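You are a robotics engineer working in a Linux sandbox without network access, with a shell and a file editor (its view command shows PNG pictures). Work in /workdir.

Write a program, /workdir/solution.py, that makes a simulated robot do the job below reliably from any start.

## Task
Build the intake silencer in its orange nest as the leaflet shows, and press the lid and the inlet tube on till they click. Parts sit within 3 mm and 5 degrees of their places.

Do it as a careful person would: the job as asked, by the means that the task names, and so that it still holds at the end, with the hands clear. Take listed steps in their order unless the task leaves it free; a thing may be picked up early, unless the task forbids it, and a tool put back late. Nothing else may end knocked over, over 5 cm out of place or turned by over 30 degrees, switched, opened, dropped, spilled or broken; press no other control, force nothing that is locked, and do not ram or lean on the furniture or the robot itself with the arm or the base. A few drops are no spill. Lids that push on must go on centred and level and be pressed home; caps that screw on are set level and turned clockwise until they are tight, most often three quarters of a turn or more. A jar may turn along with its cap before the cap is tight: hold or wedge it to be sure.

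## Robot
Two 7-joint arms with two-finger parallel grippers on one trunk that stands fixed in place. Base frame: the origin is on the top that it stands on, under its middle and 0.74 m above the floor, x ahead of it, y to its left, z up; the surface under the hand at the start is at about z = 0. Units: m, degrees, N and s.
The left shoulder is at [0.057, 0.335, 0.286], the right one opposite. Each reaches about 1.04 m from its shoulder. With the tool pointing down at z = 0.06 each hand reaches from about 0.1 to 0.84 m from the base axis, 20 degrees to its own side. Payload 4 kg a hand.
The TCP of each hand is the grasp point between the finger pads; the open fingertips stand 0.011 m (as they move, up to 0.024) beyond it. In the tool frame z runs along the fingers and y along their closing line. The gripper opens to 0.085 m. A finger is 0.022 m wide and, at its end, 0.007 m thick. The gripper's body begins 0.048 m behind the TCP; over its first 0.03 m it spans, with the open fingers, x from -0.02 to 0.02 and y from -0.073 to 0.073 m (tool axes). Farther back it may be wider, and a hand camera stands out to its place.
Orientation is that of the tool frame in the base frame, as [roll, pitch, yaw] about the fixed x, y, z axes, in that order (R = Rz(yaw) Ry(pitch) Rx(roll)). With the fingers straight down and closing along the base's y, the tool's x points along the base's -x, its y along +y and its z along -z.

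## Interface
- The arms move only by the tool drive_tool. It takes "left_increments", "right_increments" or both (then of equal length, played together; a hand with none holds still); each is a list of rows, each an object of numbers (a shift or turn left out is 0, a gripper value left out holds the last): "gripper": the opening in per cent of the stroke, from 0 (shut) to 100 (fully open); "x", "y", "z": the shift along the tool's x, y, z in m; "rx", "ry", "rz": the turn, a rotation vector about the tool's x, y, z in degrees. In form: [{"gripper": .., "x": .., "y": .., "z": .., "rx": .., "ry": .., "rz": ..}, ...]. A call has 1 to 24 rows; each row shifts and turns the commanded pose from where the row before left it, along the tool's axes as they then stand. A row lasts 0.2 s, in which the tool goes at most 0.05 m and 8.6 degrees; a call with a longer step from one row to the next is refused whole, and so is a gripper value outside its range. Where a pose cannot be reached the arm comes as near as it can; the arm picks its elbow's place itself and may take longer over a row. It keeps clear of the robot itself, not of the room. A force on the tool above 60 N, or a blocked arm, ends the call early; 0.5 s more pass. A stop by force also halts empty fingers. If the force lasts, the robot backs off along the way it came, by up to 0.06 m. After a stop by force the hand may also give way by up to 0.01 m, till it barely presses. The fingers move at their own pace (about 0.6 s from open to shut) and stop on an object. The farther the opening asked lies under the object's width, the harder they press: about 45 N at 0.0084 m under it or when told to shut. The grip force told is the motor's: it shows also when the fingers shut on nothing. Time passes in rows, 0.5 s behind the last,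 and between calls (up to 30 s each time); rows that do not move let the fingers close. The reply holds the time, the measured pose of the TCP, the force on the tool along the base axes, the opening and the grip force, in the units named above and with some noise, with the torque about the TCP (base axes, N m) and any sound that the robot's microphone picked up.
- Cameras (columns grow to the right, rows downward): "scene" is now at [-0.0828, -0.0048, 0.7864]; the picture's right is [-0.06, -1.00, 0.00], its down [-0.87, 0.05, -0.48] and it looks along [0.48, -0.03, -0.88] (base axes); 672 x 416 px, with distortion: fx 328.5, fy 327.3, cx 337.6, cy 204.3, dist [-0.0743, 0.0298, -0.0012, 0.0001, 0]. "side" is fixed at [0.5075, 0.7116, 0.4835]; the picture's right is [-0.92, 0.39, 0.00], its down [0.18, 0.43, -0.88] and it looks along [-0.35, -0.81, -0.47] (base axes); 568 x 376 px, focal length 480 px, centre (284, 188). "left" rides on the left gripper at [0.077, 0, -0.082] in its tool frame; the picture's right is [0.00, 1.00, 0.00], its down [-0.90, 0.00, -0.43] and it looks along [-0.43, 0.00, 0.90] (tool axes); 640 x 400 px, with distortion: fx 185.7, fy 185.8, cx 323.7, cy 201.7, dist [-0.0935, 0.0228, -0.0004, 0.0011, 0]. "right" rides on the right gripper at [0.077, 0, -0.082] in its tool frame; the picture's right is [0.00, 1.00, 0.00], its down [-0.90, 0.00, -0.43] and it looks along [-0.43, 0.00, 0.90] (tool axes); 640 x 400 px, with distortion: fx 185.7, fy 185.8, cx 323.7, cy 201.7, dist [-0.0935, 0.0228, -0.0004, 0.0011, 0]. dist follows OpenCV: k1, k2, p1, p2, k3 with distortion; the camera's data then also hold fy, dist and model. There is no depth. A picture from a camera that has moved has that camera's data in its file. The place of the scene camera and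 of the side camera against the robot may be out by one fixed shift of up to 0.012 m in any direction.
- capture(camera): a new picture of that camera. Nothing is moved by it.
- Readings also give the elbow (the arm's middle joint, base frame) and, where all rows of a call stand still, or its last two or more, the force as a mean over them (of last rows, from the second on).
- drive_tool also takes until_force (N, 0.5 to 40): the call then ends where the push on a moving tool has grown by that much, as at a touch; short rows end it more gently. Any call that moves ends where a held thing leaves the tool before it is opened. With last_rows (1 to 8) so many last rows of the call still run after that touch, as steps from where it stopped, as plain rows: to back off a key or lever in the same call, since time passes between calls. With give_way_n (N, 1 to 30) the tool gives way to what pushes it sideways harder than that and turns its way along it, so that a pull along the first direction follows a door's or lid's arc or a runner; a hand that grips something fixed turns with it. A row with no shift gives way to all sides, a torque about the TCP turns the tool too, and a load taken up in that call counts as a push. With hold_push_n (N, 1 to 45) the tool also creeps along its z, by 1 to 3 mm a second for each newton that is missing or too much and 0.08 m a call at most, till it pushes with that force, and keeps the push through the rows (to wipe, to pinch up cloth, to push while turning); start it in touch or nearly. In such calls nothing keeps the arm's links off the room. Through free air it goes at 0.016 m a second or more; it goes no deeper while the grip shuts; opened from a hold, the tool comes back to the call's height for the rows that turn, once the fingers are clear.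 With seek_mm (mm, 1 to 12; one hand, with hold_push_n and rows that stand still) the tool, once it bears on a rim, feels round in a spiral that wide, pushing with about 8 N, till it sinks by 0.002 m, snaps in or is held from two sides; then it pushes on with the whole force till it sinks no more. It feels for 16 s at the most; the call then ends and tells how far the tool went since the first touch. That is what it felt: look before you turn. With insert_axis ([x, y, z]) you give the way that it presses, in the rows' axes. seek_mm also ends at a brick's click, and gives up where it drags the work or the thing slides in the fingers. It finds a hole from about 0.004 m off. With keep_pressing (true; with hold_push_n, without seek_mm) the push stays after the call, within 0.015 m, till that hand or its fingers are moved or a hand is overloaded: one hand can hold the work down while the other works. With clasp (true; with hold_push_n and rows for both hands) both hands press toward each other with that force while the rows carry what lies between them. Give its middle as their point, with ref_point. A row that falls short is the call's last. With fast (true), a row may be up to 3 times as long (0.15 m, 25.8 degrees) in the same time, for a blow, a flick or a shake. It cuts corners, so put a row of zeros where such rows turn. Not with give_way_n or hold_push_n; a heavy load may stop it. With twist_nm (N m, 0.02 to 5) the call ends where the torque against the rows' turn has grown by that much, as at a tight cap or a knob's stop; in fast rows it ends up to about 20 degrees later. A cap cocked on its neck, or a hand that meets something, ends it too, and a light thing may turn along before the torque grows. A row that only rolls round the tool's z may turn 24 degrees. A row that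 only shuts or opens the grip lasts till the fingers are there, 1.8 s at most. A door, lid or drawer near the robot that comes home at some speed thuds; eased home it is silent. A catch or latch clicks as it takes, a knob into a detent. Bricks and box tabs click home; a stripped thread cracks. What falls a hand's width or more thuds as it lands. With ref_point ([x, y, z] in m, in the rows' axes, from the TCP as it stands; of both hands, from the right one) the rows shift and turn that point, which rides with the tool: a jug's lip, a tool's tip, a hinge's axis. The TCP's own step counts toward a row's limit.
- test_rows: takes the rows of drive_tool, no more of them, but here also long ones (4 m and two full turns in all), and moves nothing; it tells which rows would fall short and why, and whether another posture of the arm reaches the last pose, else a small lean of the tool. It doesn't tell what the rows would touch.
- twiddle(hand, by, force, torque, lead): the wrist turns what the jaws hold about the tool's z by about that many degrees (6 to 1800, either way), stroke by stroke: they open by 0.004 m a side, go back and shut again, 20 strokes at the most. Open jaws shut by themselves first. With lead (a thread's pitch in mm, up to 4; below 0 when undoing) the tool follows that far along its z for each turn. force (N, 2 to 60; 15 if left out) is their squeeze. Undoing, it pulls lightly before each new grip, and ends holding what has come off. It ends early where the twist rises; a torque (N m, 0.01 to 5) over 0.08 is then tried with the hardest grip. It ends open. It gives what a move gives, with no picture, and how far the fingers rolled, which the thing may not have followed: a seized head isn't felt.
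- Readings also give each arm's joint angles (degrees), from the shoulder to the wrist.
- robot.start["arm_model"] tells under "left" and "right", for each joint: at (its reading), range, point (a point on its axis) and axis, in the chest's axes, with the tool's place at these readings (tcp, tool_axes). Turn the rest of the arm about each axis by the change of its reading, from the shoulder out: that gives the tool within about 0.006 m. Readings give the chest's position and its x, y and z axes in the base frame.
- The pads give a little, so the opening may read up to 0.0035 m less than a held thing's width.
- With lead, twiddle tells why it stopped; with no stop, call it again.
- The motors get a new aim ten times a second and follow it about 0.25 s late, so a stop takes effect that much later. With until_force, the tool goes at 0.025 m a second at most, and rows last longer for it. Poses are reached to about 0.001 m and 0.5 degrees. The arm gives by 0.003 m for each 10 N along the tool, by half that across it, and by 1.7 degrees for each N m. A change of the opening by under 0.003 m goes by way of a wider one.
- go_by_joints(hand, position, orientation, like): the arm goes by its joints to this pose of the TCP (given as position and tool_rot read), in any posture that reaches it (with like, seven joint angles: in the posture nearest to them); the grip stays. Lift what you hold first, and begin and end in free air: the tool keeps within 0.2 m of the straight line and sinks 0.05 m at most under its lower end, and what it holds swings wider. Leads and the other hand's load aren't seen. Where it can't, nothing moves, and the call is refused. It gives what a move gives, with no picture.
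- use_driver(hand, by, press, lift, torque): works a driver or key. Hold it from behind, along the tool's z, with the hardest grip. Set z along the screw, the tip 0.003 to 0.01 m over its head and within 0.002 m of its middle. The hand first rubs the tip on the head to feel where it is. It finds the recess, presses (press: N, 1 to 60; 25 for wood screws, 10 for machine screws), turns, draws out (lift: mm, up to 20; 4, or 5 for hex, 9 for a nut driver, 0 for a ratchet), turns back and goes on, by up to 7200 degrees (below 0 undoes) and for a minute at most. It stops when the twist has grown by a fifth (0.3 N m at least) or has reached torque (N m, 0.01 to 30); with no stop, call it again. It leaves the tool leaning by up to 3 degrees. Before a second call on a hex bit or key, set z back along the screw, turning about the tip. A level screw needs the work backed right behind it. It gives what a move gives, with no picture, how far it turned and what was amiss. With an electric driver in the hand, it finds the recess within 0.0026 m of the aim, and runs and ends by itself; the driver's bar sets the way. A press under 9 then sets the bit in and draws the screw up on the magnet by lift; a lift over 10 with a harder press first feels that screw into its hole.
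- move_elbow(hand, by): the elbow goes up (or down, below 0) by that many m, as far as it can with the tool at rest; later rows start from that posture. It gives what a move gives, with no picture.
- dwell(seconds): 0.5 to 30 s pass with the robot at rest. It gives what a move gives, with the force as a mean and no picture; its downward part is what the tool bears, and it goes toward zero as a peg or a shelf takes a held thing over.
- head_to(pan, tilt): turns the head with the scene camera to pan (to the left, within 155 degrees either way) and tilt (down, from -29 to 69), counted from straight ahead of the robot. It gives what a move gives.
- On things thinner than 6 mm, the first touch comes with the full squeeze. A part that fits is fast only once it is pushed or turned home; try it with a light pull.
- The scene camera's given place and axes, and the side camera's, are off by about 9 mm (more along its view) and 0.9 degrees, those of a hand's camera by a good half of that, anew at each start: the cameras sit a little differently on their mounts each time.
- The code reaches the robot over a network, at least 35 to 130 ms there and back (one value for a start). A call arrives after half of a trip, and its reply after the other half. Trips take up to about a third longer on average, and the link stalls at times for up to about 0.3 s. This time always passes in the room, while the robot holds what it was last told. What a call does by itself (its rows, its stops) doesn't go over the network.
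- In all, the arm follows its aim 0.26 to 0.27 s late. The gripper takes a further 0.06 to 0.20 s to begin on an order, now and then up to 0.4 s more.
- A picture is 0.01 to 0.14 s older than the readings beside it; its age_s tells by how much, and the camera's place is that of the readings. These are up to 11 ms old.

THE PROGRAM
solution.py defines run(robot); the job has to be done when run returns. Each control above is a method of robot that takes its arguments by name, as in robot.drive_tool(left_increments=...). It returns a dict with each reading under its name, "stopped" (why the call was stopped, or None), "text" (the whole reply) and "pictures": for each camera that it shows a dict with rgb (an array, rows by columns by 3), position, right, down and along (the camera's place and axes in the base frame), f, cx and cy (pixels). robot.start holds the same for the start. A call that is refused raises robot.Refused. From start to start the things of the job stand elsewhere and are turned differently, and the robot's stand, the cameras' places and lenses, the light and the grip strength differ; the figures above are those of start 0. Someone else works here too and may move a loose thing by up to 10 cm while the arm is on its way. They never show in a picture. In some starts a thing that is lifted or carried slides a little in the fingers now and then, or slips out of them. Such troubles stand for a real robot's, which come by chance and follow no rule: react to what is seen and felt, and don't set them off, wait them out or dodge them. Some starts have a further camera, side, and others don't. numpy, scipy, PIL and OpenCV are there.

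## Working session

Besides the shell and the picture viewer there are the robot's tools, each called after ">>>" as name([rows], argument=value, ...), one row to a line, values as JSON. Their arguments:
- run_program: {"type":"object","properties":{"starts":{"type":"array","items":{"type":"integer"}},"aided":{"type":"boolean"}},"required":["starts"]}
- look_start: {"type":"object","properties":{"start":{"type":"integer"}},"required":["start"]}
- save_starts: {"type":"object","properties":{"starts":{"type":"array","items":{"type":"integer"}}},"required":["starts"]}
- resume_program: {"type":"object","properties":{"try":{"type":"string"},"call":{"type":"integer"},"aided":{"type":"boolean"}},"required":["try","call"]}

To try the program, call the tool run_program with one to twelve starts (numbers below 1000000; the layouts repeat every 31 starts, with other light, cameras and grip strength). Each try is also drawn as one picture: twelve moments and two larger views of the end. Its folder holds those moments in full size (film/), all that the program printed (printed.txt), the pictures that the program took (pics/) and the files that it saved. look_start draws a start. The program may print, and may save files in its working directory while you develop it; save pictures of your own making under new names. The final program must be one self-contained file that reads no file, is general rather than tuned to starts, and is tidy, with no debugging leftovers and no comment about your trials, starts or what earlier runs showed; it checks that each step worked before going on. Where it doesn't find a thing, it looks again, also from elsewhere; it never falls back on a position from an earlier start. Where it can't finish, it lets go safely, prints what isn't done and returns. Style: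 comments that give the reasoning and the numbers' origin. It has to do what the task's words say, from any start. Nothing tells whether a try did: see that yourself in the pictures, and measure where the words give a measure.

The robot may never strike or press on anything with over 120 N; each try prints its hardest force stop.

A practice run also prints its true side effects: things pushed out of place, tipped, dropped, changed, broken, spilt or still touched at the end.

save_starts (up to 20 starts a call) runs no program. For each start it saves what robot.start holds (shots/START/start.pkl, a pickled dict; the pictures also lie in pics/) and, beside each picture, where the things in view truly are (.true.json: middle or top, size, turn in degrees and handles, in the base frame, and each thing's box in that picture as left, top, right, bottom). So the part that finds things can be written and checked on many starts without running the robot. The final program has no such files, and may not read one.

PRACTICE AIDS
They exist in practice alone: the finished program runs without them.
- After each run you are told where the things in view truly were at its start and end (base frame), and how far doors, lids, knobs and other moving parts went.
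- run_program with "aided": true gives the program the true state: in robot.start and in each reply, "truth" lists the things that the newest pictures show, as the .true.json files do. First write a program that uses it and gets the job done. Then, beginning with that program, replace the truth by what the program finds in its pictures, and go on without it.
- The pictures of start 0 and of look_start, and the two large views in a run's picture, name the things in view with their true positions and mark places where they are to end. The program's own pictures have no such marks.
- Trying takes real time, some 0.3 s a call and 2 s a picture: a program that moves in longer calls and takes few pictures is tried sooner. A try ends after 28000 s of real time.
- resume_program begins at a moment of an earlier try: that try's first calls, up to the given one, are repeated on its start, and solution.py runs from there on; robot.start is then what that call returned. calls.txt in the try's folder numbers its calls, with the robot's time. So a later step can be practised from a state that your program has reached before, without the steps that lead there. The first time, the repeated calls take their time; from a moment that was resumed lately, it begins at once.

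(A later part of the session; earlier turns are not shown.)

View /workdir/runs/003_start24/pics/000_side.png

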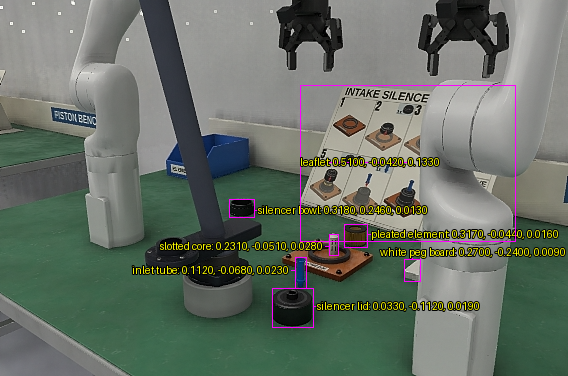

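View /tmp/a.png

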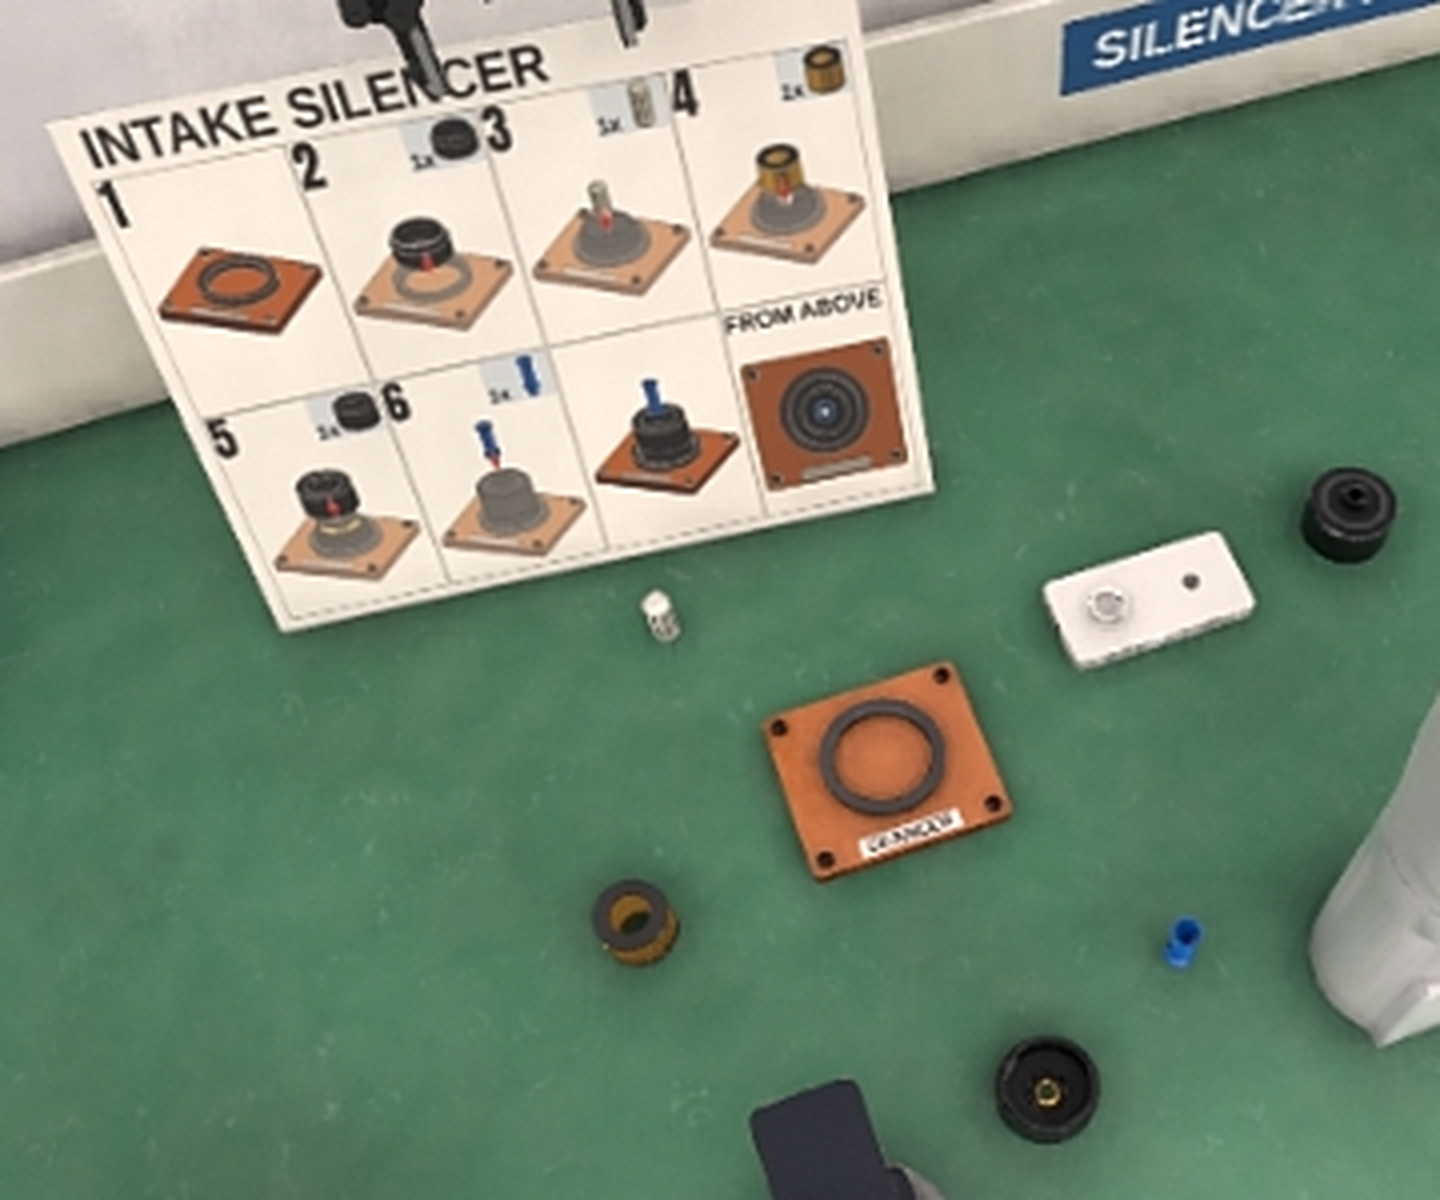

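```bash
mkdir -p /workdir/dev; cd /workdir; cat > dev/base.py <<'EOF'
import numpy as np, cv2, json, pickle
from scipy.spatial.transform import Rotation as Rot

def down(yaw=0.0, pitch=0.0):
    # yaw 0: camera on the robot's side of the tool
    return Rot.from_euler('z', yaw, degrees=True).as_matrix() @ Rot.from_euler('y', pitch, degrees=True).as_matrix() @ np.diag([-1., 1, -1])

class B:
    def __init__(s, robot):
        s.r = robot; s.last = robot.start; s.n = 0; s.log=[]
    def pose(s, h):
        return np.array(s.last[h+'_position'], float), Rot.from_euler('xyz', s.last[h+'_tool_rot'], degrees=True).as_matrix()
    def rows(s, h, p, R, grip=None, step=0.045, ang=8.0, start=None):
        p0, R0 = start or s.pose(h)
        rv = Rot.from_matrix(R0.T @ R).as_rotvec()
        n = max(1, int(np.ceil(max(np.linalg.norm(np.array(p)-p0)/step, np.degrees(np.linalg.norm(rv))/ang))))
        out = []
        for i in range(n):
            Ri = R0 @ Rot.from_rotvec(rv*i/n).as_matrix()
            d = Ri.T @ ((np.array(p)-p0)/n)
            r = dict(zip(('x','y','z','rx','ry','rz'), map(float, [*d, *np.degrees(rv/n)])))
            if grip is not None: r['gripper'] = grip
            out.append(r)
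        return out
    def drive(s, h, rows, **kw):
        for i in range(0, len(rows), 24):
            s.last = s.r.drive_tool(**{h+'_increments': rows[i:i+24]}, **kw)
            if s.last['stopped']: print('STOP', s.last['stopped']); break
        return s.last
    def go(s, h, p, R, grip=None, step=0.045, **kw):
        r = s.drive(h, s.rows(h, p, R, grip, step), **kw)
        q, Q = s.pose(h)
        print('go', h, np.round(p,4), 'err mm', np.round((q-p)*1000,1), 'deg', round(np.degrees(Rot.from_matrix(Q.T@R).magnitude()),2), 'F', r[h+'_force'], 'gap', r[h+'_finger_gap'], 't', r['time'])
        return r
    def cap(s, c, tag=''):
        r = s.r.capture(camera=c)
        pic = r['pictures'][c]
        with open(f'c{s.n:03d}_{c}_{tag}.pkl','wb') as f: pickle.dump(r, f)
        s.n += 1
        return pic
def truth(r):
    t = r['truth']
    return t
EOF
cat dev/base.py > solution.py; cat >> solution.py <<'EOF'
def run(robot):
    b = B(robot)
    print(type(robot.start['truth']), robot.start['truth'])
    T = dict(bowl=(0.364,-0.022), core=(0.294,0.129), el=(0.306,0.197), lid=(0.238,-0.16), tube=(0.137,-0.178), nest=(0.27,0.04), peg=(0.32,-0.14))
    r = b.go('left', [0.35,0.35,0.33], down(0))
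    print(r['text']); print(r.keys()); print({k:v.keys() for k,v in r['pictures'].items()})
    h='right'
    b.go(h, [0.35,-0.16,0.33], down(0))
    for k in ('bowl','lid','nest','peg'):
        x,y = T[k]
        b.go(h, [x,y,0.12], down(0)); b.cap(h,k+'_a')
        b.go(h, [x,y,0.06], down(0)); b.cap(h,k+'_b')
        b.go(h, [x+0.06,y,0.06], down(0)); b.cap(h,k+'_c')
        b.go(h, [x,y,0.12], down(0))
    x,y=T['tube']
    b.go(h, [x+0.05,y,0.12], down(0)); b.cap(h,'tube_a')
    b.go(h, [x+0.05,y,0.065], down(0)); b.cap(h,'tube_b')
    b.go(h, [x+0.05,y,0.12], down(0))
    b.go(h, [x,y+0.02,0.12], down(-90)); b.cap(h,'tube_c')
    b.go(h, [x,y,0.05], down(-90)); b.cap(h,'tube_d')
    b.go(h, [x,y,0.15], down(-90))
    b.go(h, [0.3,-0.3,0.3], down(0))
    h='left'
    for k in ('el','core'):
        x,y = T[k]
        b.go(h, [x,y,0.12], down(0)); b.cap(h,k+'_a')
        b.go(h, [x,y,0.06], down(0)); b.cap(h,k+'_b')
        b.go(h, [x+0.06,y,0.06], down(0)); b.cap(h,k+'_c')
        b.go(h, [x,y,0.12], down(0))
    for y in (0.27,0.17,0.07,0.0):
        b.go(h, [0.45,y,0.2], down(0,-35)); b.cap(h,'leaf')
        b.go(h, [0.42,y,0.1], down(0,-35)); b.cap(h,'leaf')
    r=b.cap('scene'); 
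    r=robot.test_rows(left_increments=[{'x':0.5}]); print(r)
    r=robot.test_rows(left_increments=[{'z':-0.1}]); print(r)
    r=robot.capture(camera='left'); print(r['text'])
EOF
```

```text
(no output)
```

>>> run_program(starts=[0], aided=true)

```text
start 0: the program ran to its end; ended at 59 s after 75 calls; force stops 0; side effects: none; picture: runs/004_start0/film.png
truly, at the start (base frame, m): silencer bowl middle [0.364, -0.022, 0.013], turned -117.0 degrees; slotted core middle [0.294, 0.129, 0.018], turned -9.0 degrees; pleated element middle [0.306, 0.197, 0.016], turned 39.0 degrees; silencer lid middle [0.238, -0.16, 0.019], turned 31.0 degrees; inlet tube middle [0.137, -0.178, 0.023], turned 178.0 degrees; leaflet middle [0.547, 0.138, 0.133], turned -86.0 degrees; white peg board middle [0.32, -0.14, 0.009], turned -90.0 degrees
truly, at the end (base frame, m): silencer bowl middle [0.364, -0.022, 0.013], turned -117.0 degrees; slotted core middle [0.294, 0.129, 0.018], turned -9.0 degrees; pleated element middle [0.306, 0.197, 0.016], turned 39.0 degrees; silencer lid middle [0.238, -0.16, 0.019], turned 31.0 degrees; inlet tube middle [0.137, -0.178, 0.023], turned 178.0 degrees; leaflet middle [0.547, 0.138, 0.133], turned -86.0 degrees; white peg board middle [0.32, -0.14, 0.009], turned -90.0 degrees
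 58.4
{'stopped': None, 'text': "left hand would fall short: row 1 (row 1: the arm would meet the robot's body; short by 0.242 m and 0.0 degrees; another posture of the arm reaches the last pose)", 'left hand would fall short': "row 1 (row 1: the arm would meet the robot's body; short by 0.242 m and 0.0 degrees; another posture of the arm reaches the last pose)", 'truth': [{'name': 'silencer bowl', 'centre': [0.364, -0.022, 0.013], 'size': [0.056, 0.056, 0.025], 'yaw': -117.0, 'tilt': 0, 'foot_top_z': [0.0, 0.025]}, {'name': 'slotted core', 'centre': [0.294, 0.129, 0.018], 'size': [0.016, 0.016, 0.036], 'yaw': -9.0, 'tilt': 0, 'foot_top_z': [0.0, 0.036]}, {'name': 'pleated element', 'centre': [0.306, 0.197, 0.016], 'size': [0.042, 0.042, 0.031], 'yaw': 39.0, 'tilt': 0, 'foot_top_z': [0.0, 0.031]}, {'name': 'silencer lid', 'centre': [0.238, -0.16, 0.019], 'size': [0.056, 0.056, 0.037], 'yaw': 31.0, 'tilt': 0, 'foot_top_z': [0.0, 0.037]}, {'name': 'inlet tube', 'centre': [0.137, -0.178, 0.023], 'size': [0.016, 0.016, 0.046], 'yaw': 178.0, 'tilt': 0, 'foot_top_z': [0.0, 0.046]}, {'name': 'leaflet', 'centre': [0.547, 0.138, 0.133], 'size': [0.42, 0.193, 0.265], 'yaw': -86.0, 'tilt': 0, 'foot_top_z': [0.0, 0.265]}, {'name': 'white peg board', 'centre': [0.32, -0.14, 0.009], 'size': [0.12, 0.06, 0.017], 'yaw': -90.0, 'tilt': 0, 'foot_top_z': [0.0, 0.017]}], 'pictures': {}}
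{'stopped': None, 'text': 'every row is in reach', 'every row is in reach': '', 'truth': [{'name': 'silencer bowl', 'centre': [0.364, -0.022, 0.013], 'size': [0.056, 0.056, 0.025], 'yaw': -117.0, 'tilt': 0, 'foot_top_z': [0.0, 0.025]}, {'name': 'slotted core', 'centre': [0.294, 0.129, 0.018], 'size': [0.016, 0.016, 0.036], 'yaw': -9.0, 'tilt': 0, 'foot_top_z': [0.0, 0.036]}, {'name': 'pleated element', 'centre': [0.306, 0.197, 0.016], 'size': [0.042, 0.042, 0.031], 'yaw': 39.0, 'tilt': 0, 'foot_top_z': [0.0, 0.031]}, {'name': 'silencer lid', 'centre': [0.238, -0.16, 0.019], 'size': [0.056, 0.056, 0.037], 'yaw': 31.0, 'tilt': 0, 'foot_top_z': [0.0, 0.037]}, {'name': 'inlet tube', 'centre': [0.137, -0.178, 0.023], 'size': [0.016, 0.016, 0.046], 'yaw': 178.0, 'tilt': 0, 'foot_top_z': [0.0, 0.046]}, {'name': 'leaflet', 'centre': [0.547, 0.138, 0.133], 'size': [0.42, 0.193, 0.265], 'yaw': -86.0, 'tilt': 0, 'foot_top_z': [0.0, 0.265]}, {'name': 'white peg board', 'centre': [0.32, -0.14, 0.009], 'size': [0.12, 0.06, 0.017], 'yaw': -90.0, 'tilt': 0, 'foot_top_z': [0.0, 0.017]}], 'pictures': {}}
taken
```

```bash
cd /workdir/runs/004_start0; ls . pics film; cut -c1-900 printed.txt | head -90; head -20 calls.txt
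```

```text
.:
c000_right_bowl_a.pkl
c001_right_bowl_b.pkl
c002_right_bowl_c.pkl
c003_right_lid_a.pkl
c004_right_lid_b.pkl
c005_right_lid_c.pkl
c006_right_nest_a.pkl
c007_right_nest_b.pkl
c008_right_nest_c.pkl
c009_right_peg_a.pkl
c010_right_peg_b.pkl
c011_right_peg_c.pkl
c012_right_tube_a.pkl
c013_right_tube_b.pkl
c014_right_tube_c.pkl
c015_right_tube_d.pkl
c016_left_el_a.pkl
c017_left_el_b.pkl
c018_left_el_c.pkl
c019_left_core_a.pkl
c020_left_core_b.pkl
c021_left_core_c.pkl
c022_left_leaf.pkl
c023_left_leaf.pkl
c024_left_leaf.pkl
c025_left_leaf.pkl
c026_left_leaf.pkl
c027_left_leaf.pkl
c028_left_leaf.pkl
c029_left_leaf.pkl
c030_scene_.pkl
calls.txt
film
film.png
pics
printed.txt
solution.py

film:
00_0s.png
01_5s.png
02_11s.png
03_16s.png
04_21s.png
05_27s.png
06_37s.png
07_43s.png
08_49s.png
09_56s.png
10_58s.png
11_59s.png

pics:
000_left.json
000_left.png
000_right.json
000_right.png
000_scene.json
000_scene.png
000_side.json
000_side.png
004_right.json
004_right.png
007_right.json
007_right.png
009_right.json
009_right.png
012_right.json
012_right.png
015_right.json
015_right.png
017_right.json
017_right.png
020_right.json
020_right.png
022_right.json
022_right.png
025_right.json
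025_right.png
028_right.json
028_right.png
030_right.json
030_right.png
033_right.json
033_right.png
036_right.json
036_right.png
038_right.json
038_right.png
042_right.json
042_right.png
044_right.json
044_right.png
050_left.json
050_left.png
052_left.json
052_left.png
054_left.json
054_left.png
057_left.json
057_left.png
060_left.json
060_left.png
062_left.json
062_left.png
065_left.json
065_left.png
068_left.json
068_left.png
070_left.json
070_left.png
072_left.json
072_left.png
074_left.json
074_left.png
077_left.json
077_left.png
079_left.json
079_left.png
081_left.json
081_left.png
082_scene.json
082_scene.png
085_left.json
085_left.png
<class 'list'> [{'name': 'silencer bowl', 'centre': [0.364, -0.022, 0.013], 'size': [0.056, 0.056, 0.025], 'yaw': -117.0, 'tilt': 0, 'foot_top_z': [0.0, 0.025]}, {'name': 'slotted core', 'centre': [0.294, 0.129, 0.018], 'size': [0.016, 0.016, 0.036], 'yaw': -9.0, 'tilt': 0, 'foot_top_z': [0.0, 0.036]}, {'name': 'pleated element', 'centre': [0.306, 0.197, 0.016], 'size': [0.042, 0.042, 0.031], 'yaw': 39.0, 'tilt': 0, 'foot_top_z': [0.0, 0.031]}, {'name': 'silencer lid', 'centre': [0.238, -0.16, 0.019], 'size': [0.056, 0.056, 0.037], 'yaw': 31.0, 'tilt': 0, 'foot_top_z': [0.0, 0.037]}, {'name': 'inlet tube', 'centre': [0.137, -0.178, 0.023], 'size': [0.016, 0.016, 0.046], 'yaw': 178.0, 'tilt': 0, 'foot_top_z': [0.0, 0.046]}, {'name': 'leaflet', 'centre': [0.547, 0.138, 0.133], 'size': [0.42, 0.193, 0.265], 'yaw': -86.0, 'tilt': 0, 'foot_top_z': [0.0, 0.265]}, {'name': 'white peg board', 'c
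go left [0.35 0.35 0.33] err mm [-3.   0.6 -0.1] deg 0.14 F [-0.7, -0.4, 0.4] gap 0.0852 t 2.1
time: 2.1
left_position: [0.347, 0.3506, 0.3299]
left_tool_rot: [179.9, 0.1, -180.0]
left_force: [-0.7, -0.4, 0.4]
left_ft_torque: [-0.03, 0.0, -0.01]
left_finger_gap: 0.0852
left_grasp_force: 0.0
left_joint angles: [-95.6, 9.4, -99.9, 103.4, 9.5, 78.3, 173.7]
left_elbow: [0.0375, 0.3927, 0.7009]
right_position: [0.4303, -0.1617, 0.3177]
right_tool_rot: [-180.0, 0.0, -180.0]
right_force: [0.1, 0.1, 0.5]
right_ft_torque: [0.01, 0.02, 0.0]
right_finger_gap: 0.0851
right_grasp_force: 0.1
right_joint angles: [-7.5, 18.7, -43.8, 87.6, 13.0, 79.0, 142.7]
right_elbow: [0.19, -0.351, 0.6875]
left joints allow a turn about the tool's z of: [70.0, -360.0]
chest position: [-0.0001, 0.0001, 0.2858]
chest axes: [[1.0, 0.0, 0.0], [0.0, 1.0, 0.0], [0.0, 0.0, 1.0]]
head pan, tilt: [-3.5, 61.1]
dict_keys(['stopped', 'text', 'time', 'left_position', 'left_tool_rot', 'left_force', 'left_ft_torque', 'left_finger_gap', 'left_grasp_force', 'left_joint angles', 'left_elbow', 'right_position', 'right_tool_rot', 'right_force', 'right_ft_torque', 'right_finger_gap', 'right_grasp_force', 'right_joint angles', 'right_elbow', "left joints allow a turn about the tool's z of", 'chest position', 'chest axes', 'head pan, tilt', 'truth', 'pictures'])
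{}
go right [ 0.35 -0.16  0.33] err mm [ 1.2 -0.3 -1.2] deg 0.3 F [-0.5, 0.1, 0.1] gap 0.0851 t 3.1
go right [ 0.364 -0.022  0.12 ] err mm [-3.  -0.2  1.4] deg 0.3 F [0.9, -0.1, 0.4] gap 0.0851 t 5.0
go right [ 0.364 -0.022  0.06 ] err mm [-0.5  0.2  0.8] deg 0.0 F [0.8, 0.2, 0.0] gap 0.0851 t 6.0
go right [ 0.424 -0.022  0.06 ] err mm [ 1.3  0.  -0.6] deg 0.22 F [0.0, 0.0, -0.3] gap 0.0851 t 7.1
go right [ 0.364 -0.022  0.12 ] err mm [-2.1  0.9  1.2] deg 0.22 F [-0.5, 0.2, -0.9] gap 0.0851 t 8.1
go right [ 0.238 -0.16   0.12 ] err mm [ 2.5 -0.6 -1.2] deg 0.36 F [0.3, -0.4, -0.5] gap 0.0851 t 9.7
go right [ 0.238 -0.16   0.06 ] err mm [-0.6 -0.3  0.7] deg 0.6 F [-0.2, -0.8, -0.2] gap 0.0851 t 10.7
go right [ 0.298 -0.16   0.06 ] err mm [ 0.1 -0.9 -2.1] deg 0.46 F [0.2, 0.3, -0.7] gap 0.0851 t 11.8
go right [ 0.238 -0.16   0.12 ] err mm [-1.6  0.  -0.2] deg 0.44 F [0.5, 0.2, -1.1] gap 0.0851 t 12.9
go right [0.27 0.04 0.12] err mm [3.4 1.6 0.5] deg 0.33 F [-1.0, -0.5, 0.4] gap 0.0851 t 14.6
go right [0.27 0.04 0.06] err mm [-2.2 -0.9  1.2] deg 0.3 F [-0.3, 0.7, 0.5] gap 0.0851 t 15.8
go right [0.33 0.04 0.06] err mm [0.5 0.8 1. ] deg 0.32 F [-0.9, 0.3, -0.4] gap 0.0851 t 16.8
go right [0.27 0.04 0.12] err mm [ 0.4 -1.8 -0.8] deg 0.22 F [-0.7, -0.4, 1.1] gap 0.0851 t 18.0
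go right [ 0.32 -0.14  0.12] err mm [ 0.5  0.3 -1.2] deg 0.41 F [0.3, 0.2, 0.3] gap 0.0851 t 19.8
go right [ 0.32 -0.14  0.06] err mm [0.  0.  0.2] deg 0.3 F [0.4, 0.1, 0.2] gap 0.0851 t 20.9
go right [ 0.38 -0.14  0.06] err mm [ 1.2  2.5 -0.4] deg 0.36 F [1.1, 0.5, 0.2] gap 0.0851 t 21.9
go right [ 0.32 -0.14  0.12] err mm [-1.4 -1.1  0.7] deg 0.74 F [-0.4, -0.3, -0.5] gap 0.0851 t 22.9
go right [ 0.187 -0.178  0.12 ] err mm [-0.6 -0.5  0.6] deg 0.24 F [0.2, -0.2, -0.3] gap 0.0851 t 24.5
go right [ 0.187 -0.178  0.065] err mm [-0.1  0.8 37.1] deg 0.51 F [1.1, 0.3, -0.9] gap 0.0851 t 25.8
go right [ 0.187 -0.178  0.12 ] err mm [-0.1 -0.7  0. ] deg 0.45 F [0.7, -0.1, -0.7] gap 0.0851 t 26.6
go right [ 0.137 -0.158  0.12 ] err mm [-1.  -0.2 -0.5] deg 0.32 F [-0.1, 0.0, 0.0] gap 0.0851 t 29.8
go right [ 0.137 -0.178  0.05 ] err mm [-0.7 19.5 68.7] deg 0.3 F [-0.1, 0.0, 0.8] gap 0.0851 t 30.7
go right [ 0.137 -0.178  0.15 ] err mm [0.6 1.7 0. ] deg 0.22 F [-0.6, 0.0, 0.3] gap 0.0851 t 32.1
go right [ 0.3 -0.3  0.3] err mm [ 0.5 -2.6 -0.8] deg 0.3 F [-0.3, -0.9, -0.3] gap 0.0851 t 35.3
go left [0.306 0.197 0.12 ] err mm [0.6 0.7 1.3] deg 0.22 F [0.1, -0.3, 0.6] gap 0.0852 t 37.4
go left [0.306 0.197 0.06 ] err mm [ 1.6 -2.1 -0.3] deg 0.46 F [-0.3, 0.4, 0.5] gap 0.0852 t 38.4
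go left [0.366 0.197 0.06 ] err mm [ 1.5  0.  -0.6] deg 0.0 F [0.4, 0.5, 0.3] gap 0.0852 t 39.5
go left [0.306 0.197 0.12 ] err mm [ 1.1  0.4 -1.7] deg 0.52 F [0.9, -0.1, -0.6] gap 0.0852 t 40.5
go left [0.294 0.129 0.12 ] err mm [-1.   0.1  1.1] deg 0.44 F [0.1, -0.3, 0.2] gap 0.0852 t 41.5
go left [0.294 0.129 0.06 ] err mm [-0.7 -0.8  0. ] deg 0.33 F [-1.0, 0.3, -0.6] gap 0.0852 t 42.5
go left [0.354 0.129 0.06 ] err mm [-0.3 -0.3  0.6] deg 0.42 F [1.0, 0.3, 0.1] gap 0.0852 t 43.6
go left [0.294 0.129 0.12 ] err mm [0.9 1.5 1.1] deg 0.6 F [0.1, -0.3, 0.8] gap 0.0852 t 44.6
go left [0.45 0.27 0.2 ] err mm [-1.9 -2.1 -0.9] deg 0.41 F [-0.5, 0.3, -0.1] gap 0.0852 t 46.6
go left [0.42 0.27 0.1 ] err mm [14.9  0.2 46.7] deg 0.29 F [-0.5, 0.7, 0.1] gap 0.0852 t 48.8
go left [0.45 0.17 0.2 ] err mm [1.6 1.6 0.5] deg 0.25 F [-0.4, 0.6, 0.0] gap 0.0852 t 50.9
go left [0.42 0.17 0.1 ] err mm [-2.5 -1.3  1.2] deg 0.52 F [0.7, -0.6, -1.4] gap 0.0852 t 52.3
go left [0.45 0.07 0.2 ] err mm [ 2.7 -1.1 -0.7] deg 0.4 F [-0.2, 0.4, 0.4] gap 0.0852 t 53.7
go left [0.42 0.07 0.1 ] err mm [-0.7 -0.5  0.3] deg 0.34 F [0.2, -0.4, -0.6] gap 0.0852 t 55.7
go left [0.45 0.   0.2 ] err mm [ 0.6  0.7 -0.2] deg 0.27 F [-0.5, -0.1, 0.1] gap 0.0852 t 57.1
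go left [0.42 0.   0.1 ] err mm [-0.6  2.5 -2.8] deg 0.18 F [-0.3, 0.3, -0.6] gap 0.0852 t 58.4
{'stopped': None, 'text': "left hand would fall short: row 1 (row 1: the arm would meet the robot's body; short by 0.242 m and 0.0 degrees; another posture of the arm reaches the last pose)", 'left hand would fall short': "row 1 (row 1: the arm would meet the robot's body; short by 0.242 m and 0.0 degrees; another posture of the arm reaches the last pose)", 'truth': [{'name': 'silencer bowl', 'centre': [0.364, -0.022, 0.013], 'size': [0.056, 0.056, 0.025], 'yaw': -117.0, 'tilt': 0, 'foot_top_z': [0.0, 0.025]}, {'name': 'slotted core', 'centre': [0.294, 0.129, 0.018], 'size': [0.016, 0.016, 0.036], 'yaw': -9.0, 'tilt': 0, 'foot_top_z': [0.0, 0.036]}, {'name': 'pleated element', 'centre': [0.306, 0.197, 0.016], 'size': [0.042, 0.042, 0.031], 'yaw': 39.0, 'tilt': 0, 'foot_top_z': [0.0, 0.031]}, {'name': 'silencer lid', 'centre': [0.238, -0.16, 0.019], 'size': [0.056, 0.056, 0.037], 'yaw': 3
{'stopped': None, 'text': 'every row is in reach', 'every row is in reach': '', 'truth': [{'name': 'silencer bowl', 'centre': [0.364, -0.022, 0.013], 'size': [0.056, 0.056, 0.025], 'yaw': -117.0, 'tilt': 0, 'foot_top_z': [0.0, 0.025]}, {'name': 'slotted core', 'centre': [0.294, 0.129, 0.018], 'size': [0.016, 0.016, 0.036], 'yaw': -9.0, 'tilt': 0, 'foot_top_z': [0.0, 0.036]}, {'name': 'pleated element', 'centre': [0.306, 0.197, 0.016], 'size': [0.042, 0.042, 0.031], 'yaw': 39.0, 'tilt': 0, 'foot_top_z': [0.0, 0.031]}, {'name': 'silencer lid', 'centre': [0.238, -0.16, 0.019], 'size': [0.056, 0.056, 0.037], 'yaw': 31.0, 'tilt': 0, 'foot_top_z': [0.0, 0.037]}, {'name': 'inlet tube', 'centre': [0.137, -0.178, 0.023], 'size': [0.016, 0.016, 0.046], 'yaw': 178.0, 'tilt': 0, 'foot_top_z': [0.0, 0.046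]}, {'name': 'leaflet', 'centre': [0.547, 0.138, 0.133], 'size': [0.42, 0.193, 0.265], 'yaw': -86
taken
1 2.1 s drive_tool
2 3.1 s drive_tool
3 5.0 s drive_tool
4 5.0 s capture
5 6.0 s drive_tool
6 6.1 s capture
7 7.1 s drive_tool
8 7.1 s capture
9 8.1 s drive_tool
10 9.7 s drive_tool
11 9.7 s capture
12 10.7 s drive_tool
13 10.8 s capture
14 11.8 s drive_tool
15 11.9 s capture
16 12.9 s drive_tool
17 14.6 s drive_tool
18 14.6 s capture
19 15.8 s drive_tool
20 15.8 s capture
```

```bash
cd /workdir; cat > dev/sheet.py <<'EOF'
import sys, pickle, numpy as np
from PIL import Image, ImageDraw
def load(f):
    if f.endswith('.pkl'):
        r=pickle.load(open(f,'rb')); return Image.fromarray(list(r['pictures'].values())[0]['rgb'])
    return Image.open(f).convert('RGB')
def sheet(files, out, crop=None, scale=1, cols=3, gamma=1.0):
    ims=[]
    for f in files:
        im=load(f)
        if crop: im=im.crop(crop)
        if gamma!=1: im=Image.fromarray((255*(np.asarray(im)/255.)**gamma).astype(np.uint8))
        im=im.resize((int(im.width*scale),int(im.height*scale)),Image.BICUBIC)
        ImageDraw.Draw(im).text((3,3),f.split('/')[-1],fill=(255,255,0))
        ims.append(im)
    w=max(i.width for i in ims); h=max(i.height for i in ims)
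    W=Image.new('RGB',(w*min(cols,len(ims)),h*((len(ims)+cols-1)//cols)))
    for i,im in enumerate(ims): W.paste(im,((i%cols)*w,(i//cols)*h))
    W.save(out)
if __name__=='__main__':
    import argparse
    a=argparse.ArgumentParser(); a.add_argument('files',nargs='+'); a.add_argument('-o',default='/tmp/a.png'); a.add_argument('--crop'); a.add_argument('-s',type=float,default=1); a.add_argument('-c',type=int,default=3); a.add_argument('-g',type=float,default=1)
    a=a.parse_args()
    sheet(a.files,a.o,tuple(map(int,a.crop.split(','))) if a.crop else None,a.s,a.c,a.g)
EOF
cd runs/004_start0; python3 ../../dev/sheet.py c00[0-8]*pkl --crop 220,60,440,300 -s 2.4 -g 0.6 -o /tmp/a.png;  python3 ../../dev/sheet.py c01[3-9]*pkl c02[01]*pkl --crop 220,40,440,280 -s 2.4 -g 0.7 -o /tmp/b.png
```

```text
(no output)
```

View /tmp/a.png

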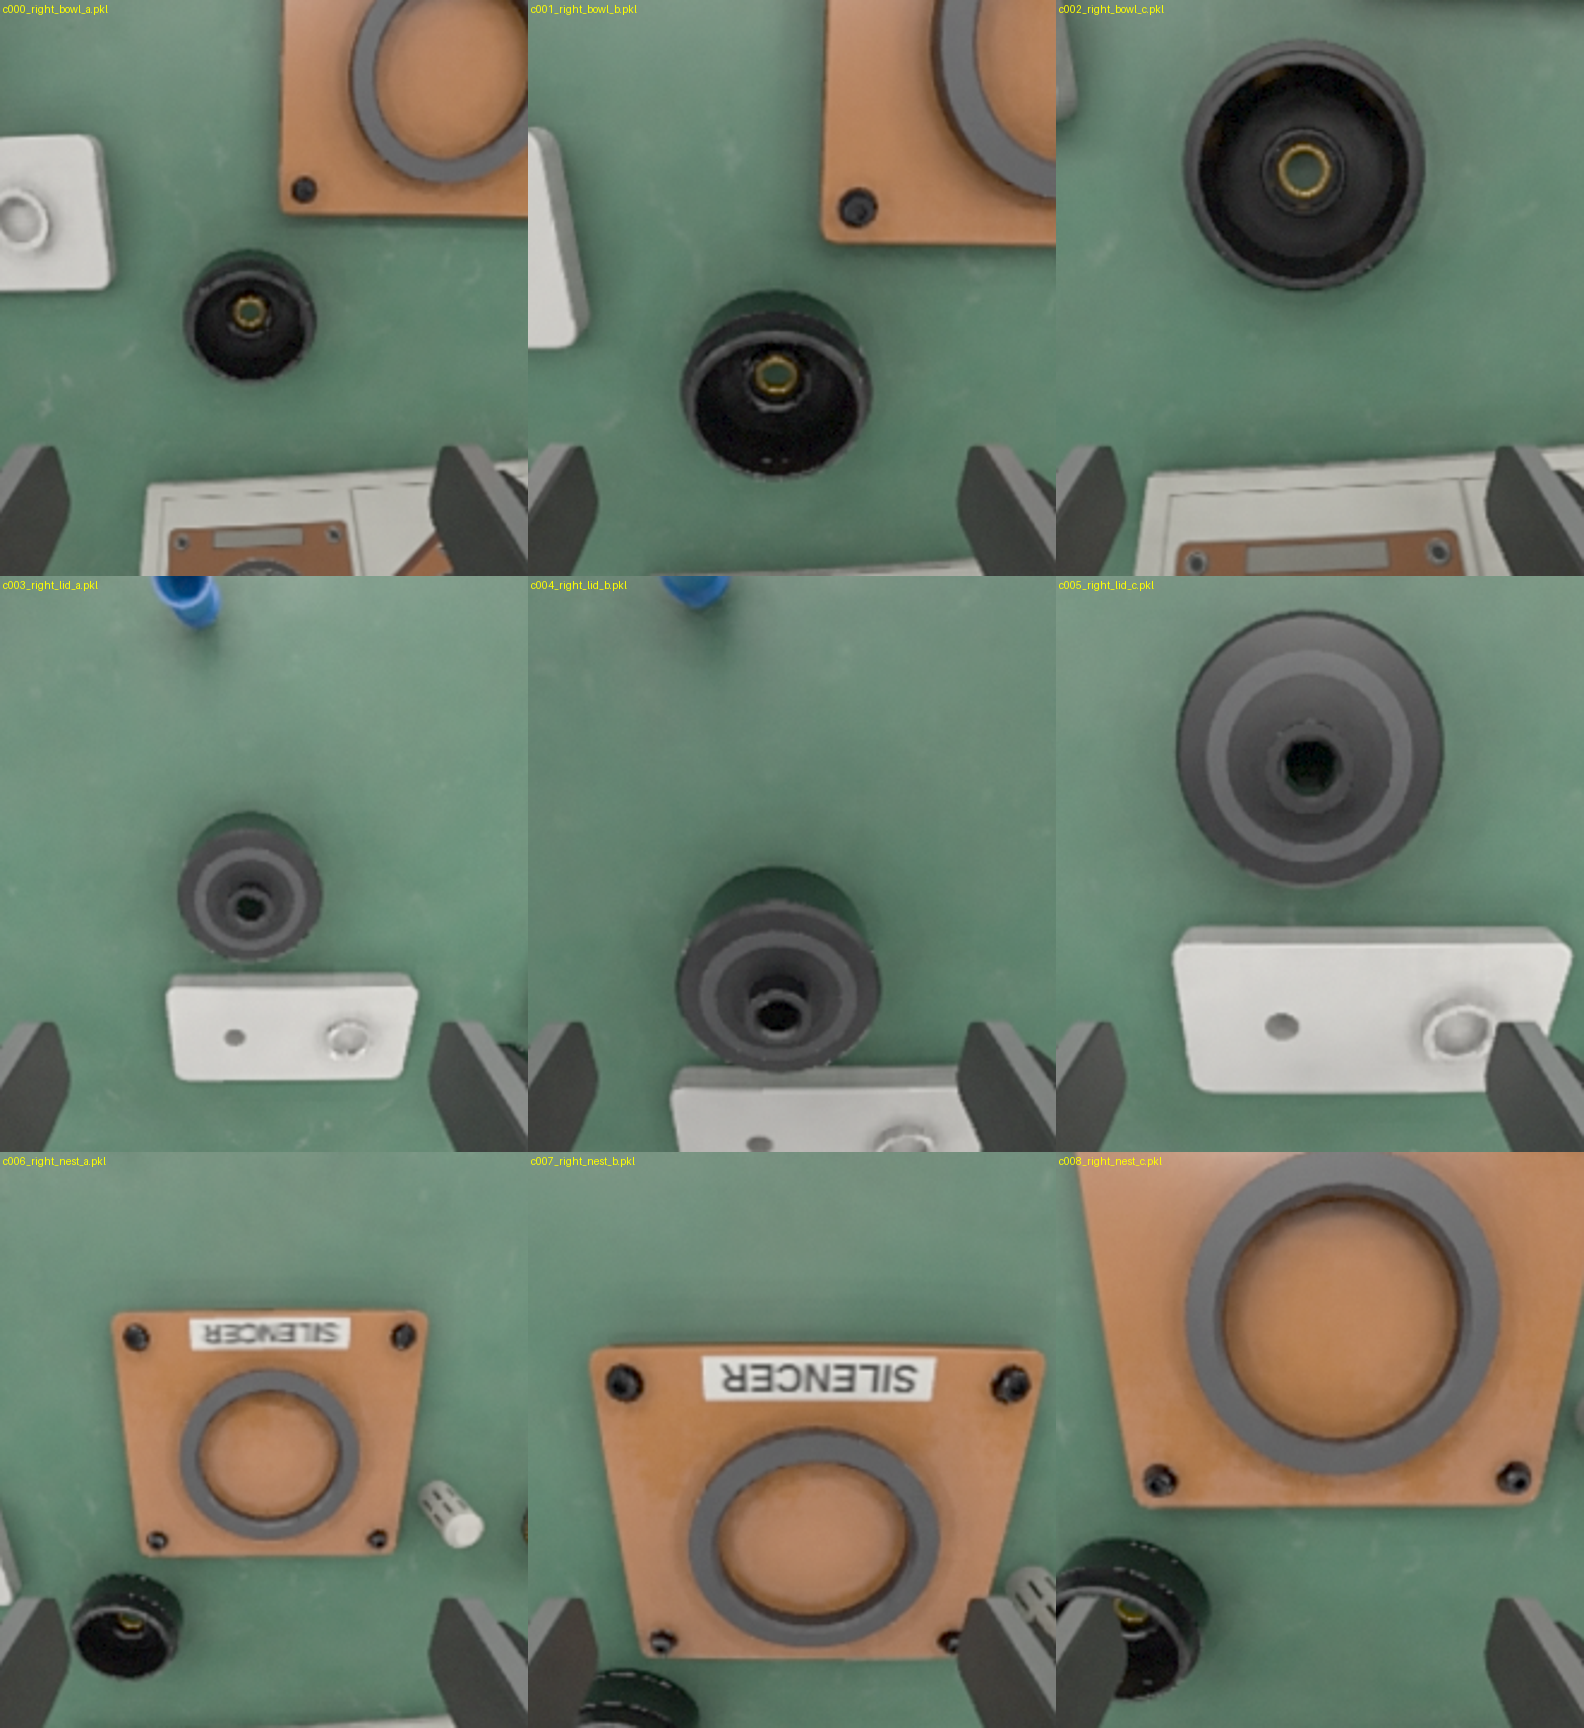

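View /tmp/b.png

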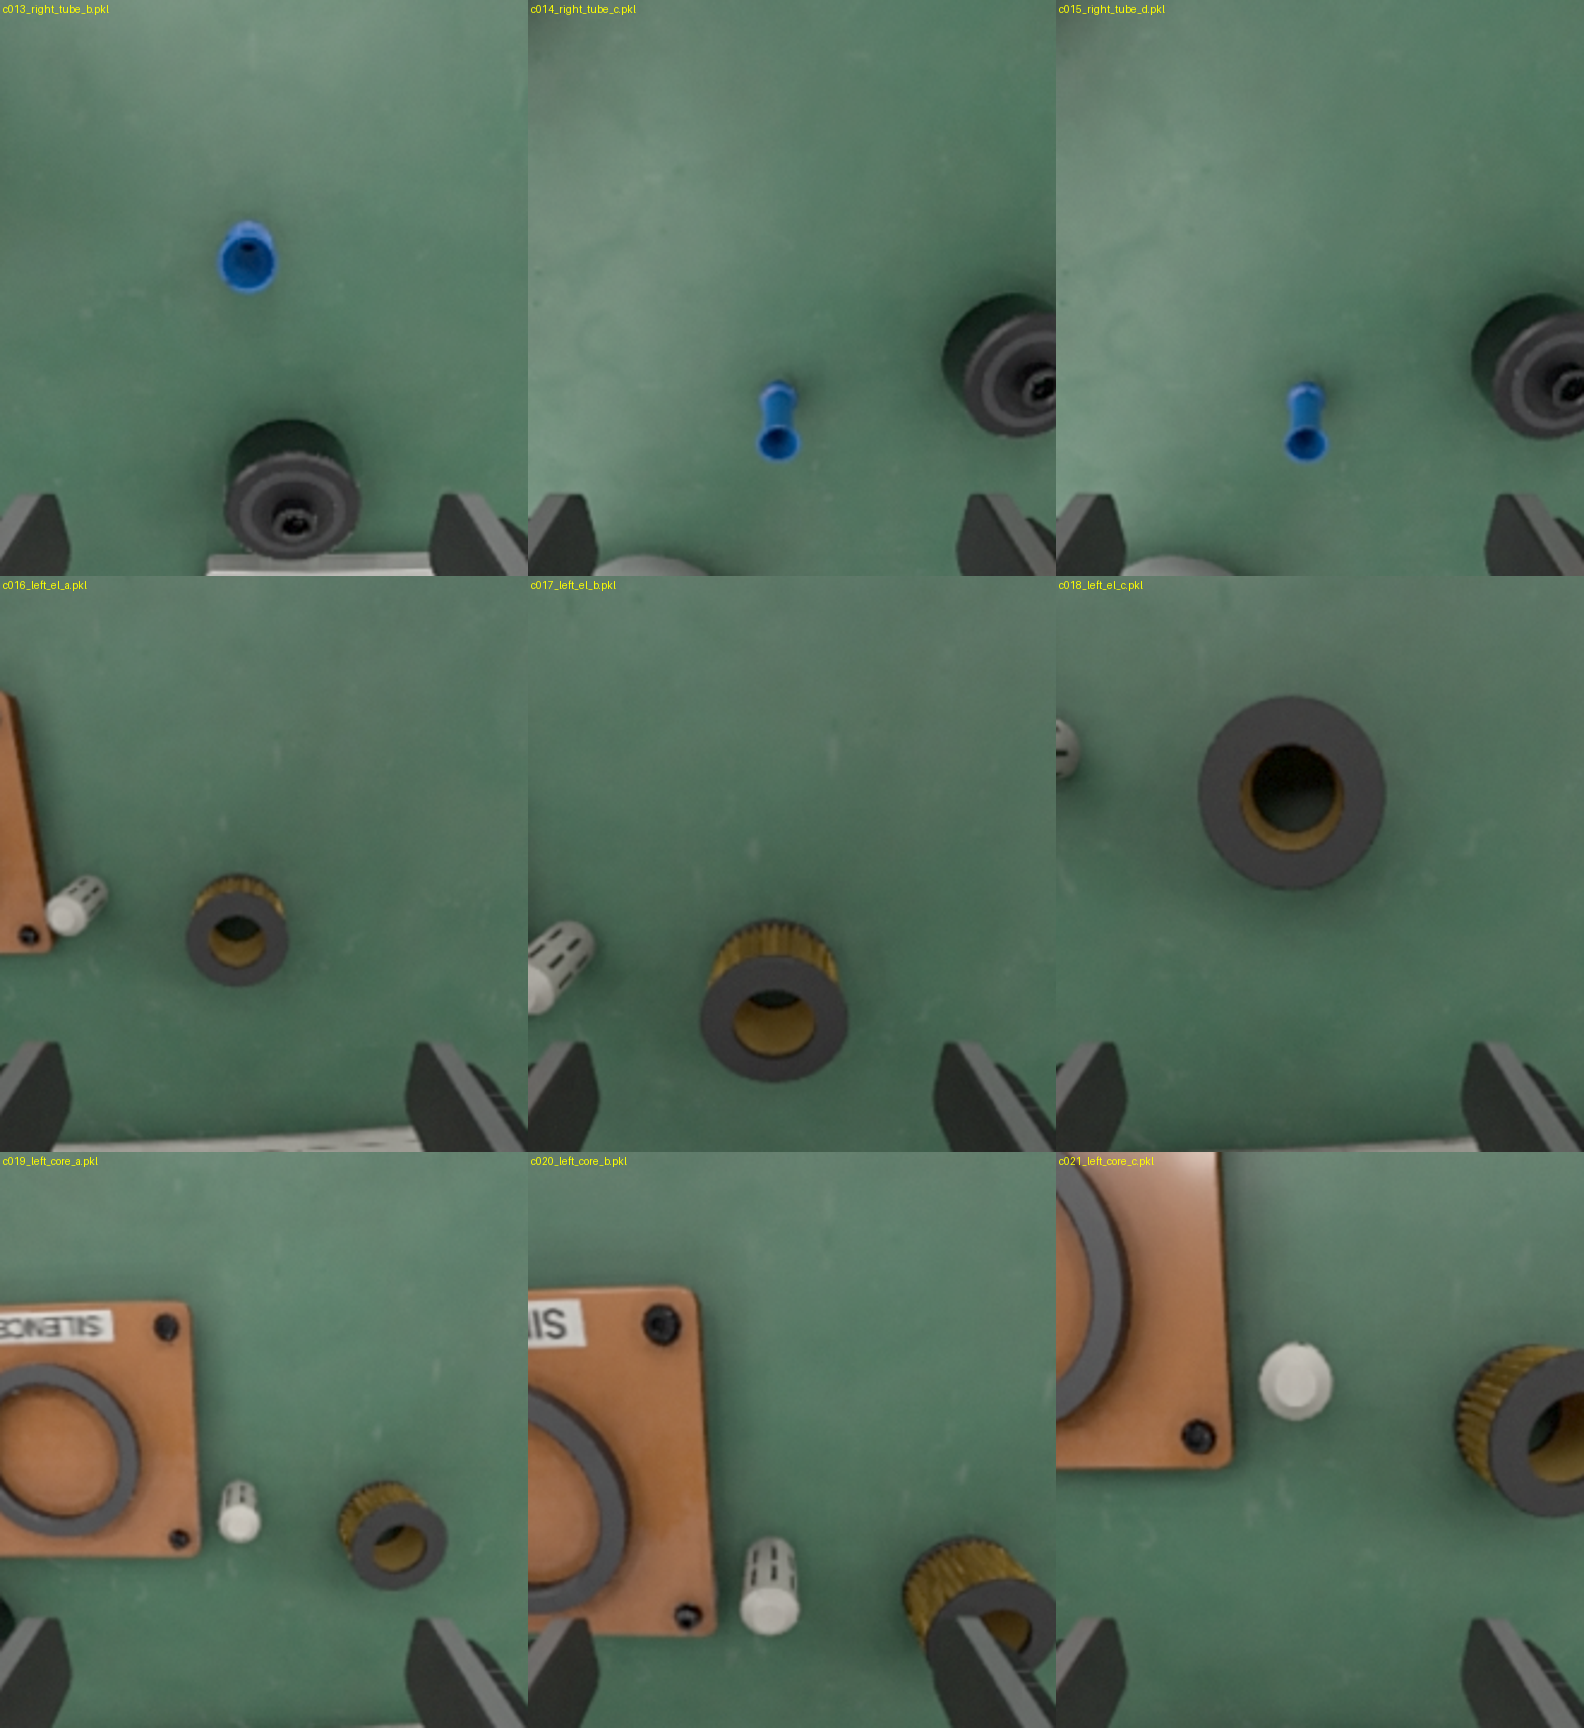

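```bash
cd /workdir; cat > dev/geo.py <<'EOF'
import numpy as np, cv2
def project(pic, P):
    P=np.asarray(P,float)
    d=P-np.asarray(pic['position'])
    x=d@np.asarray(pic['right']); y=d@np.asarray(pic['down']); z=d@np.asarray(pic['along'])
    x=x/z; y=y/z
    if 'dist' in pic:
        k1,k2,p1,p2,k3=pic['dist']; r2=x*x+y*y; g=1+k1*r2+k2*r2*r2+k3*r2**3
        x,y=x*g+2*p1*x*y+p2*(r2+2*x*x), y*g+p1*(r2+2*y*y)+2*p2*x*y
    return np.stack([pic['f']*x+pic['cx'], pic.get('fy',pic['f'])*y+pic['cy']],-1)
def rays(pic, uv):
    uv=np.asarray(uv,float).reshape(-1,1,2)
    K=np.array([[pic['f'],0,pic['cx']],[0,pic.get('fy',pic['f']),pic['cy']],[0,0,1]])
    n=cv2.undistortPointsIter(uv,K,np.asarray(pic.get('dist',np.zeros(5)),float),None,None,(3,50,1e-9)).reshape(-1,2)
    d=n[:,:1]*np.asarray(pic['right'])+n[:,1:]*np.asarray(pic['down'])+np.asarray(pic['along'])
    return d
def onplane(pic, uv, z):
    d=rays(pic,uv); p=np.asarray(pic['position'])
    return p+d*((z-p[2])/d[:,2:3])
def warp(pic, O, U, V, w, h):
    u,v=np.meshgrid(np.arange(w),np.arange(h))
    P=np.asarray(O)+u[...,None]*np.asarray(U)+v[...,None]*np.asarray(V)
    m=project(pic,P).astype(np.float32)
    return cv2.remap(pic['rgb'],m[...,0],m[...,1],cv2.INTER_CUBIC)
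EOF
cd runs/004_start0; python3 - <<'EOF'
import sys; sys.path.insert(0,'../../dev')
from sheet import *
import glob
fs=sorted(glob.glob('c02[2-9]*pkl'))
ims=[load(f).rotate(180) for f in (fs[2],fs[3],fs[4],fs[5])]
W=Image.new('RGB',(1920,1200))
for i,im in enumerate(ims): W.paste(im.resize((960,600),Image.BICUBIC),((i%2)*960,(i//2)*600))
W.save('/tmp/a.png')
EOF
```

```text
(no output)
```

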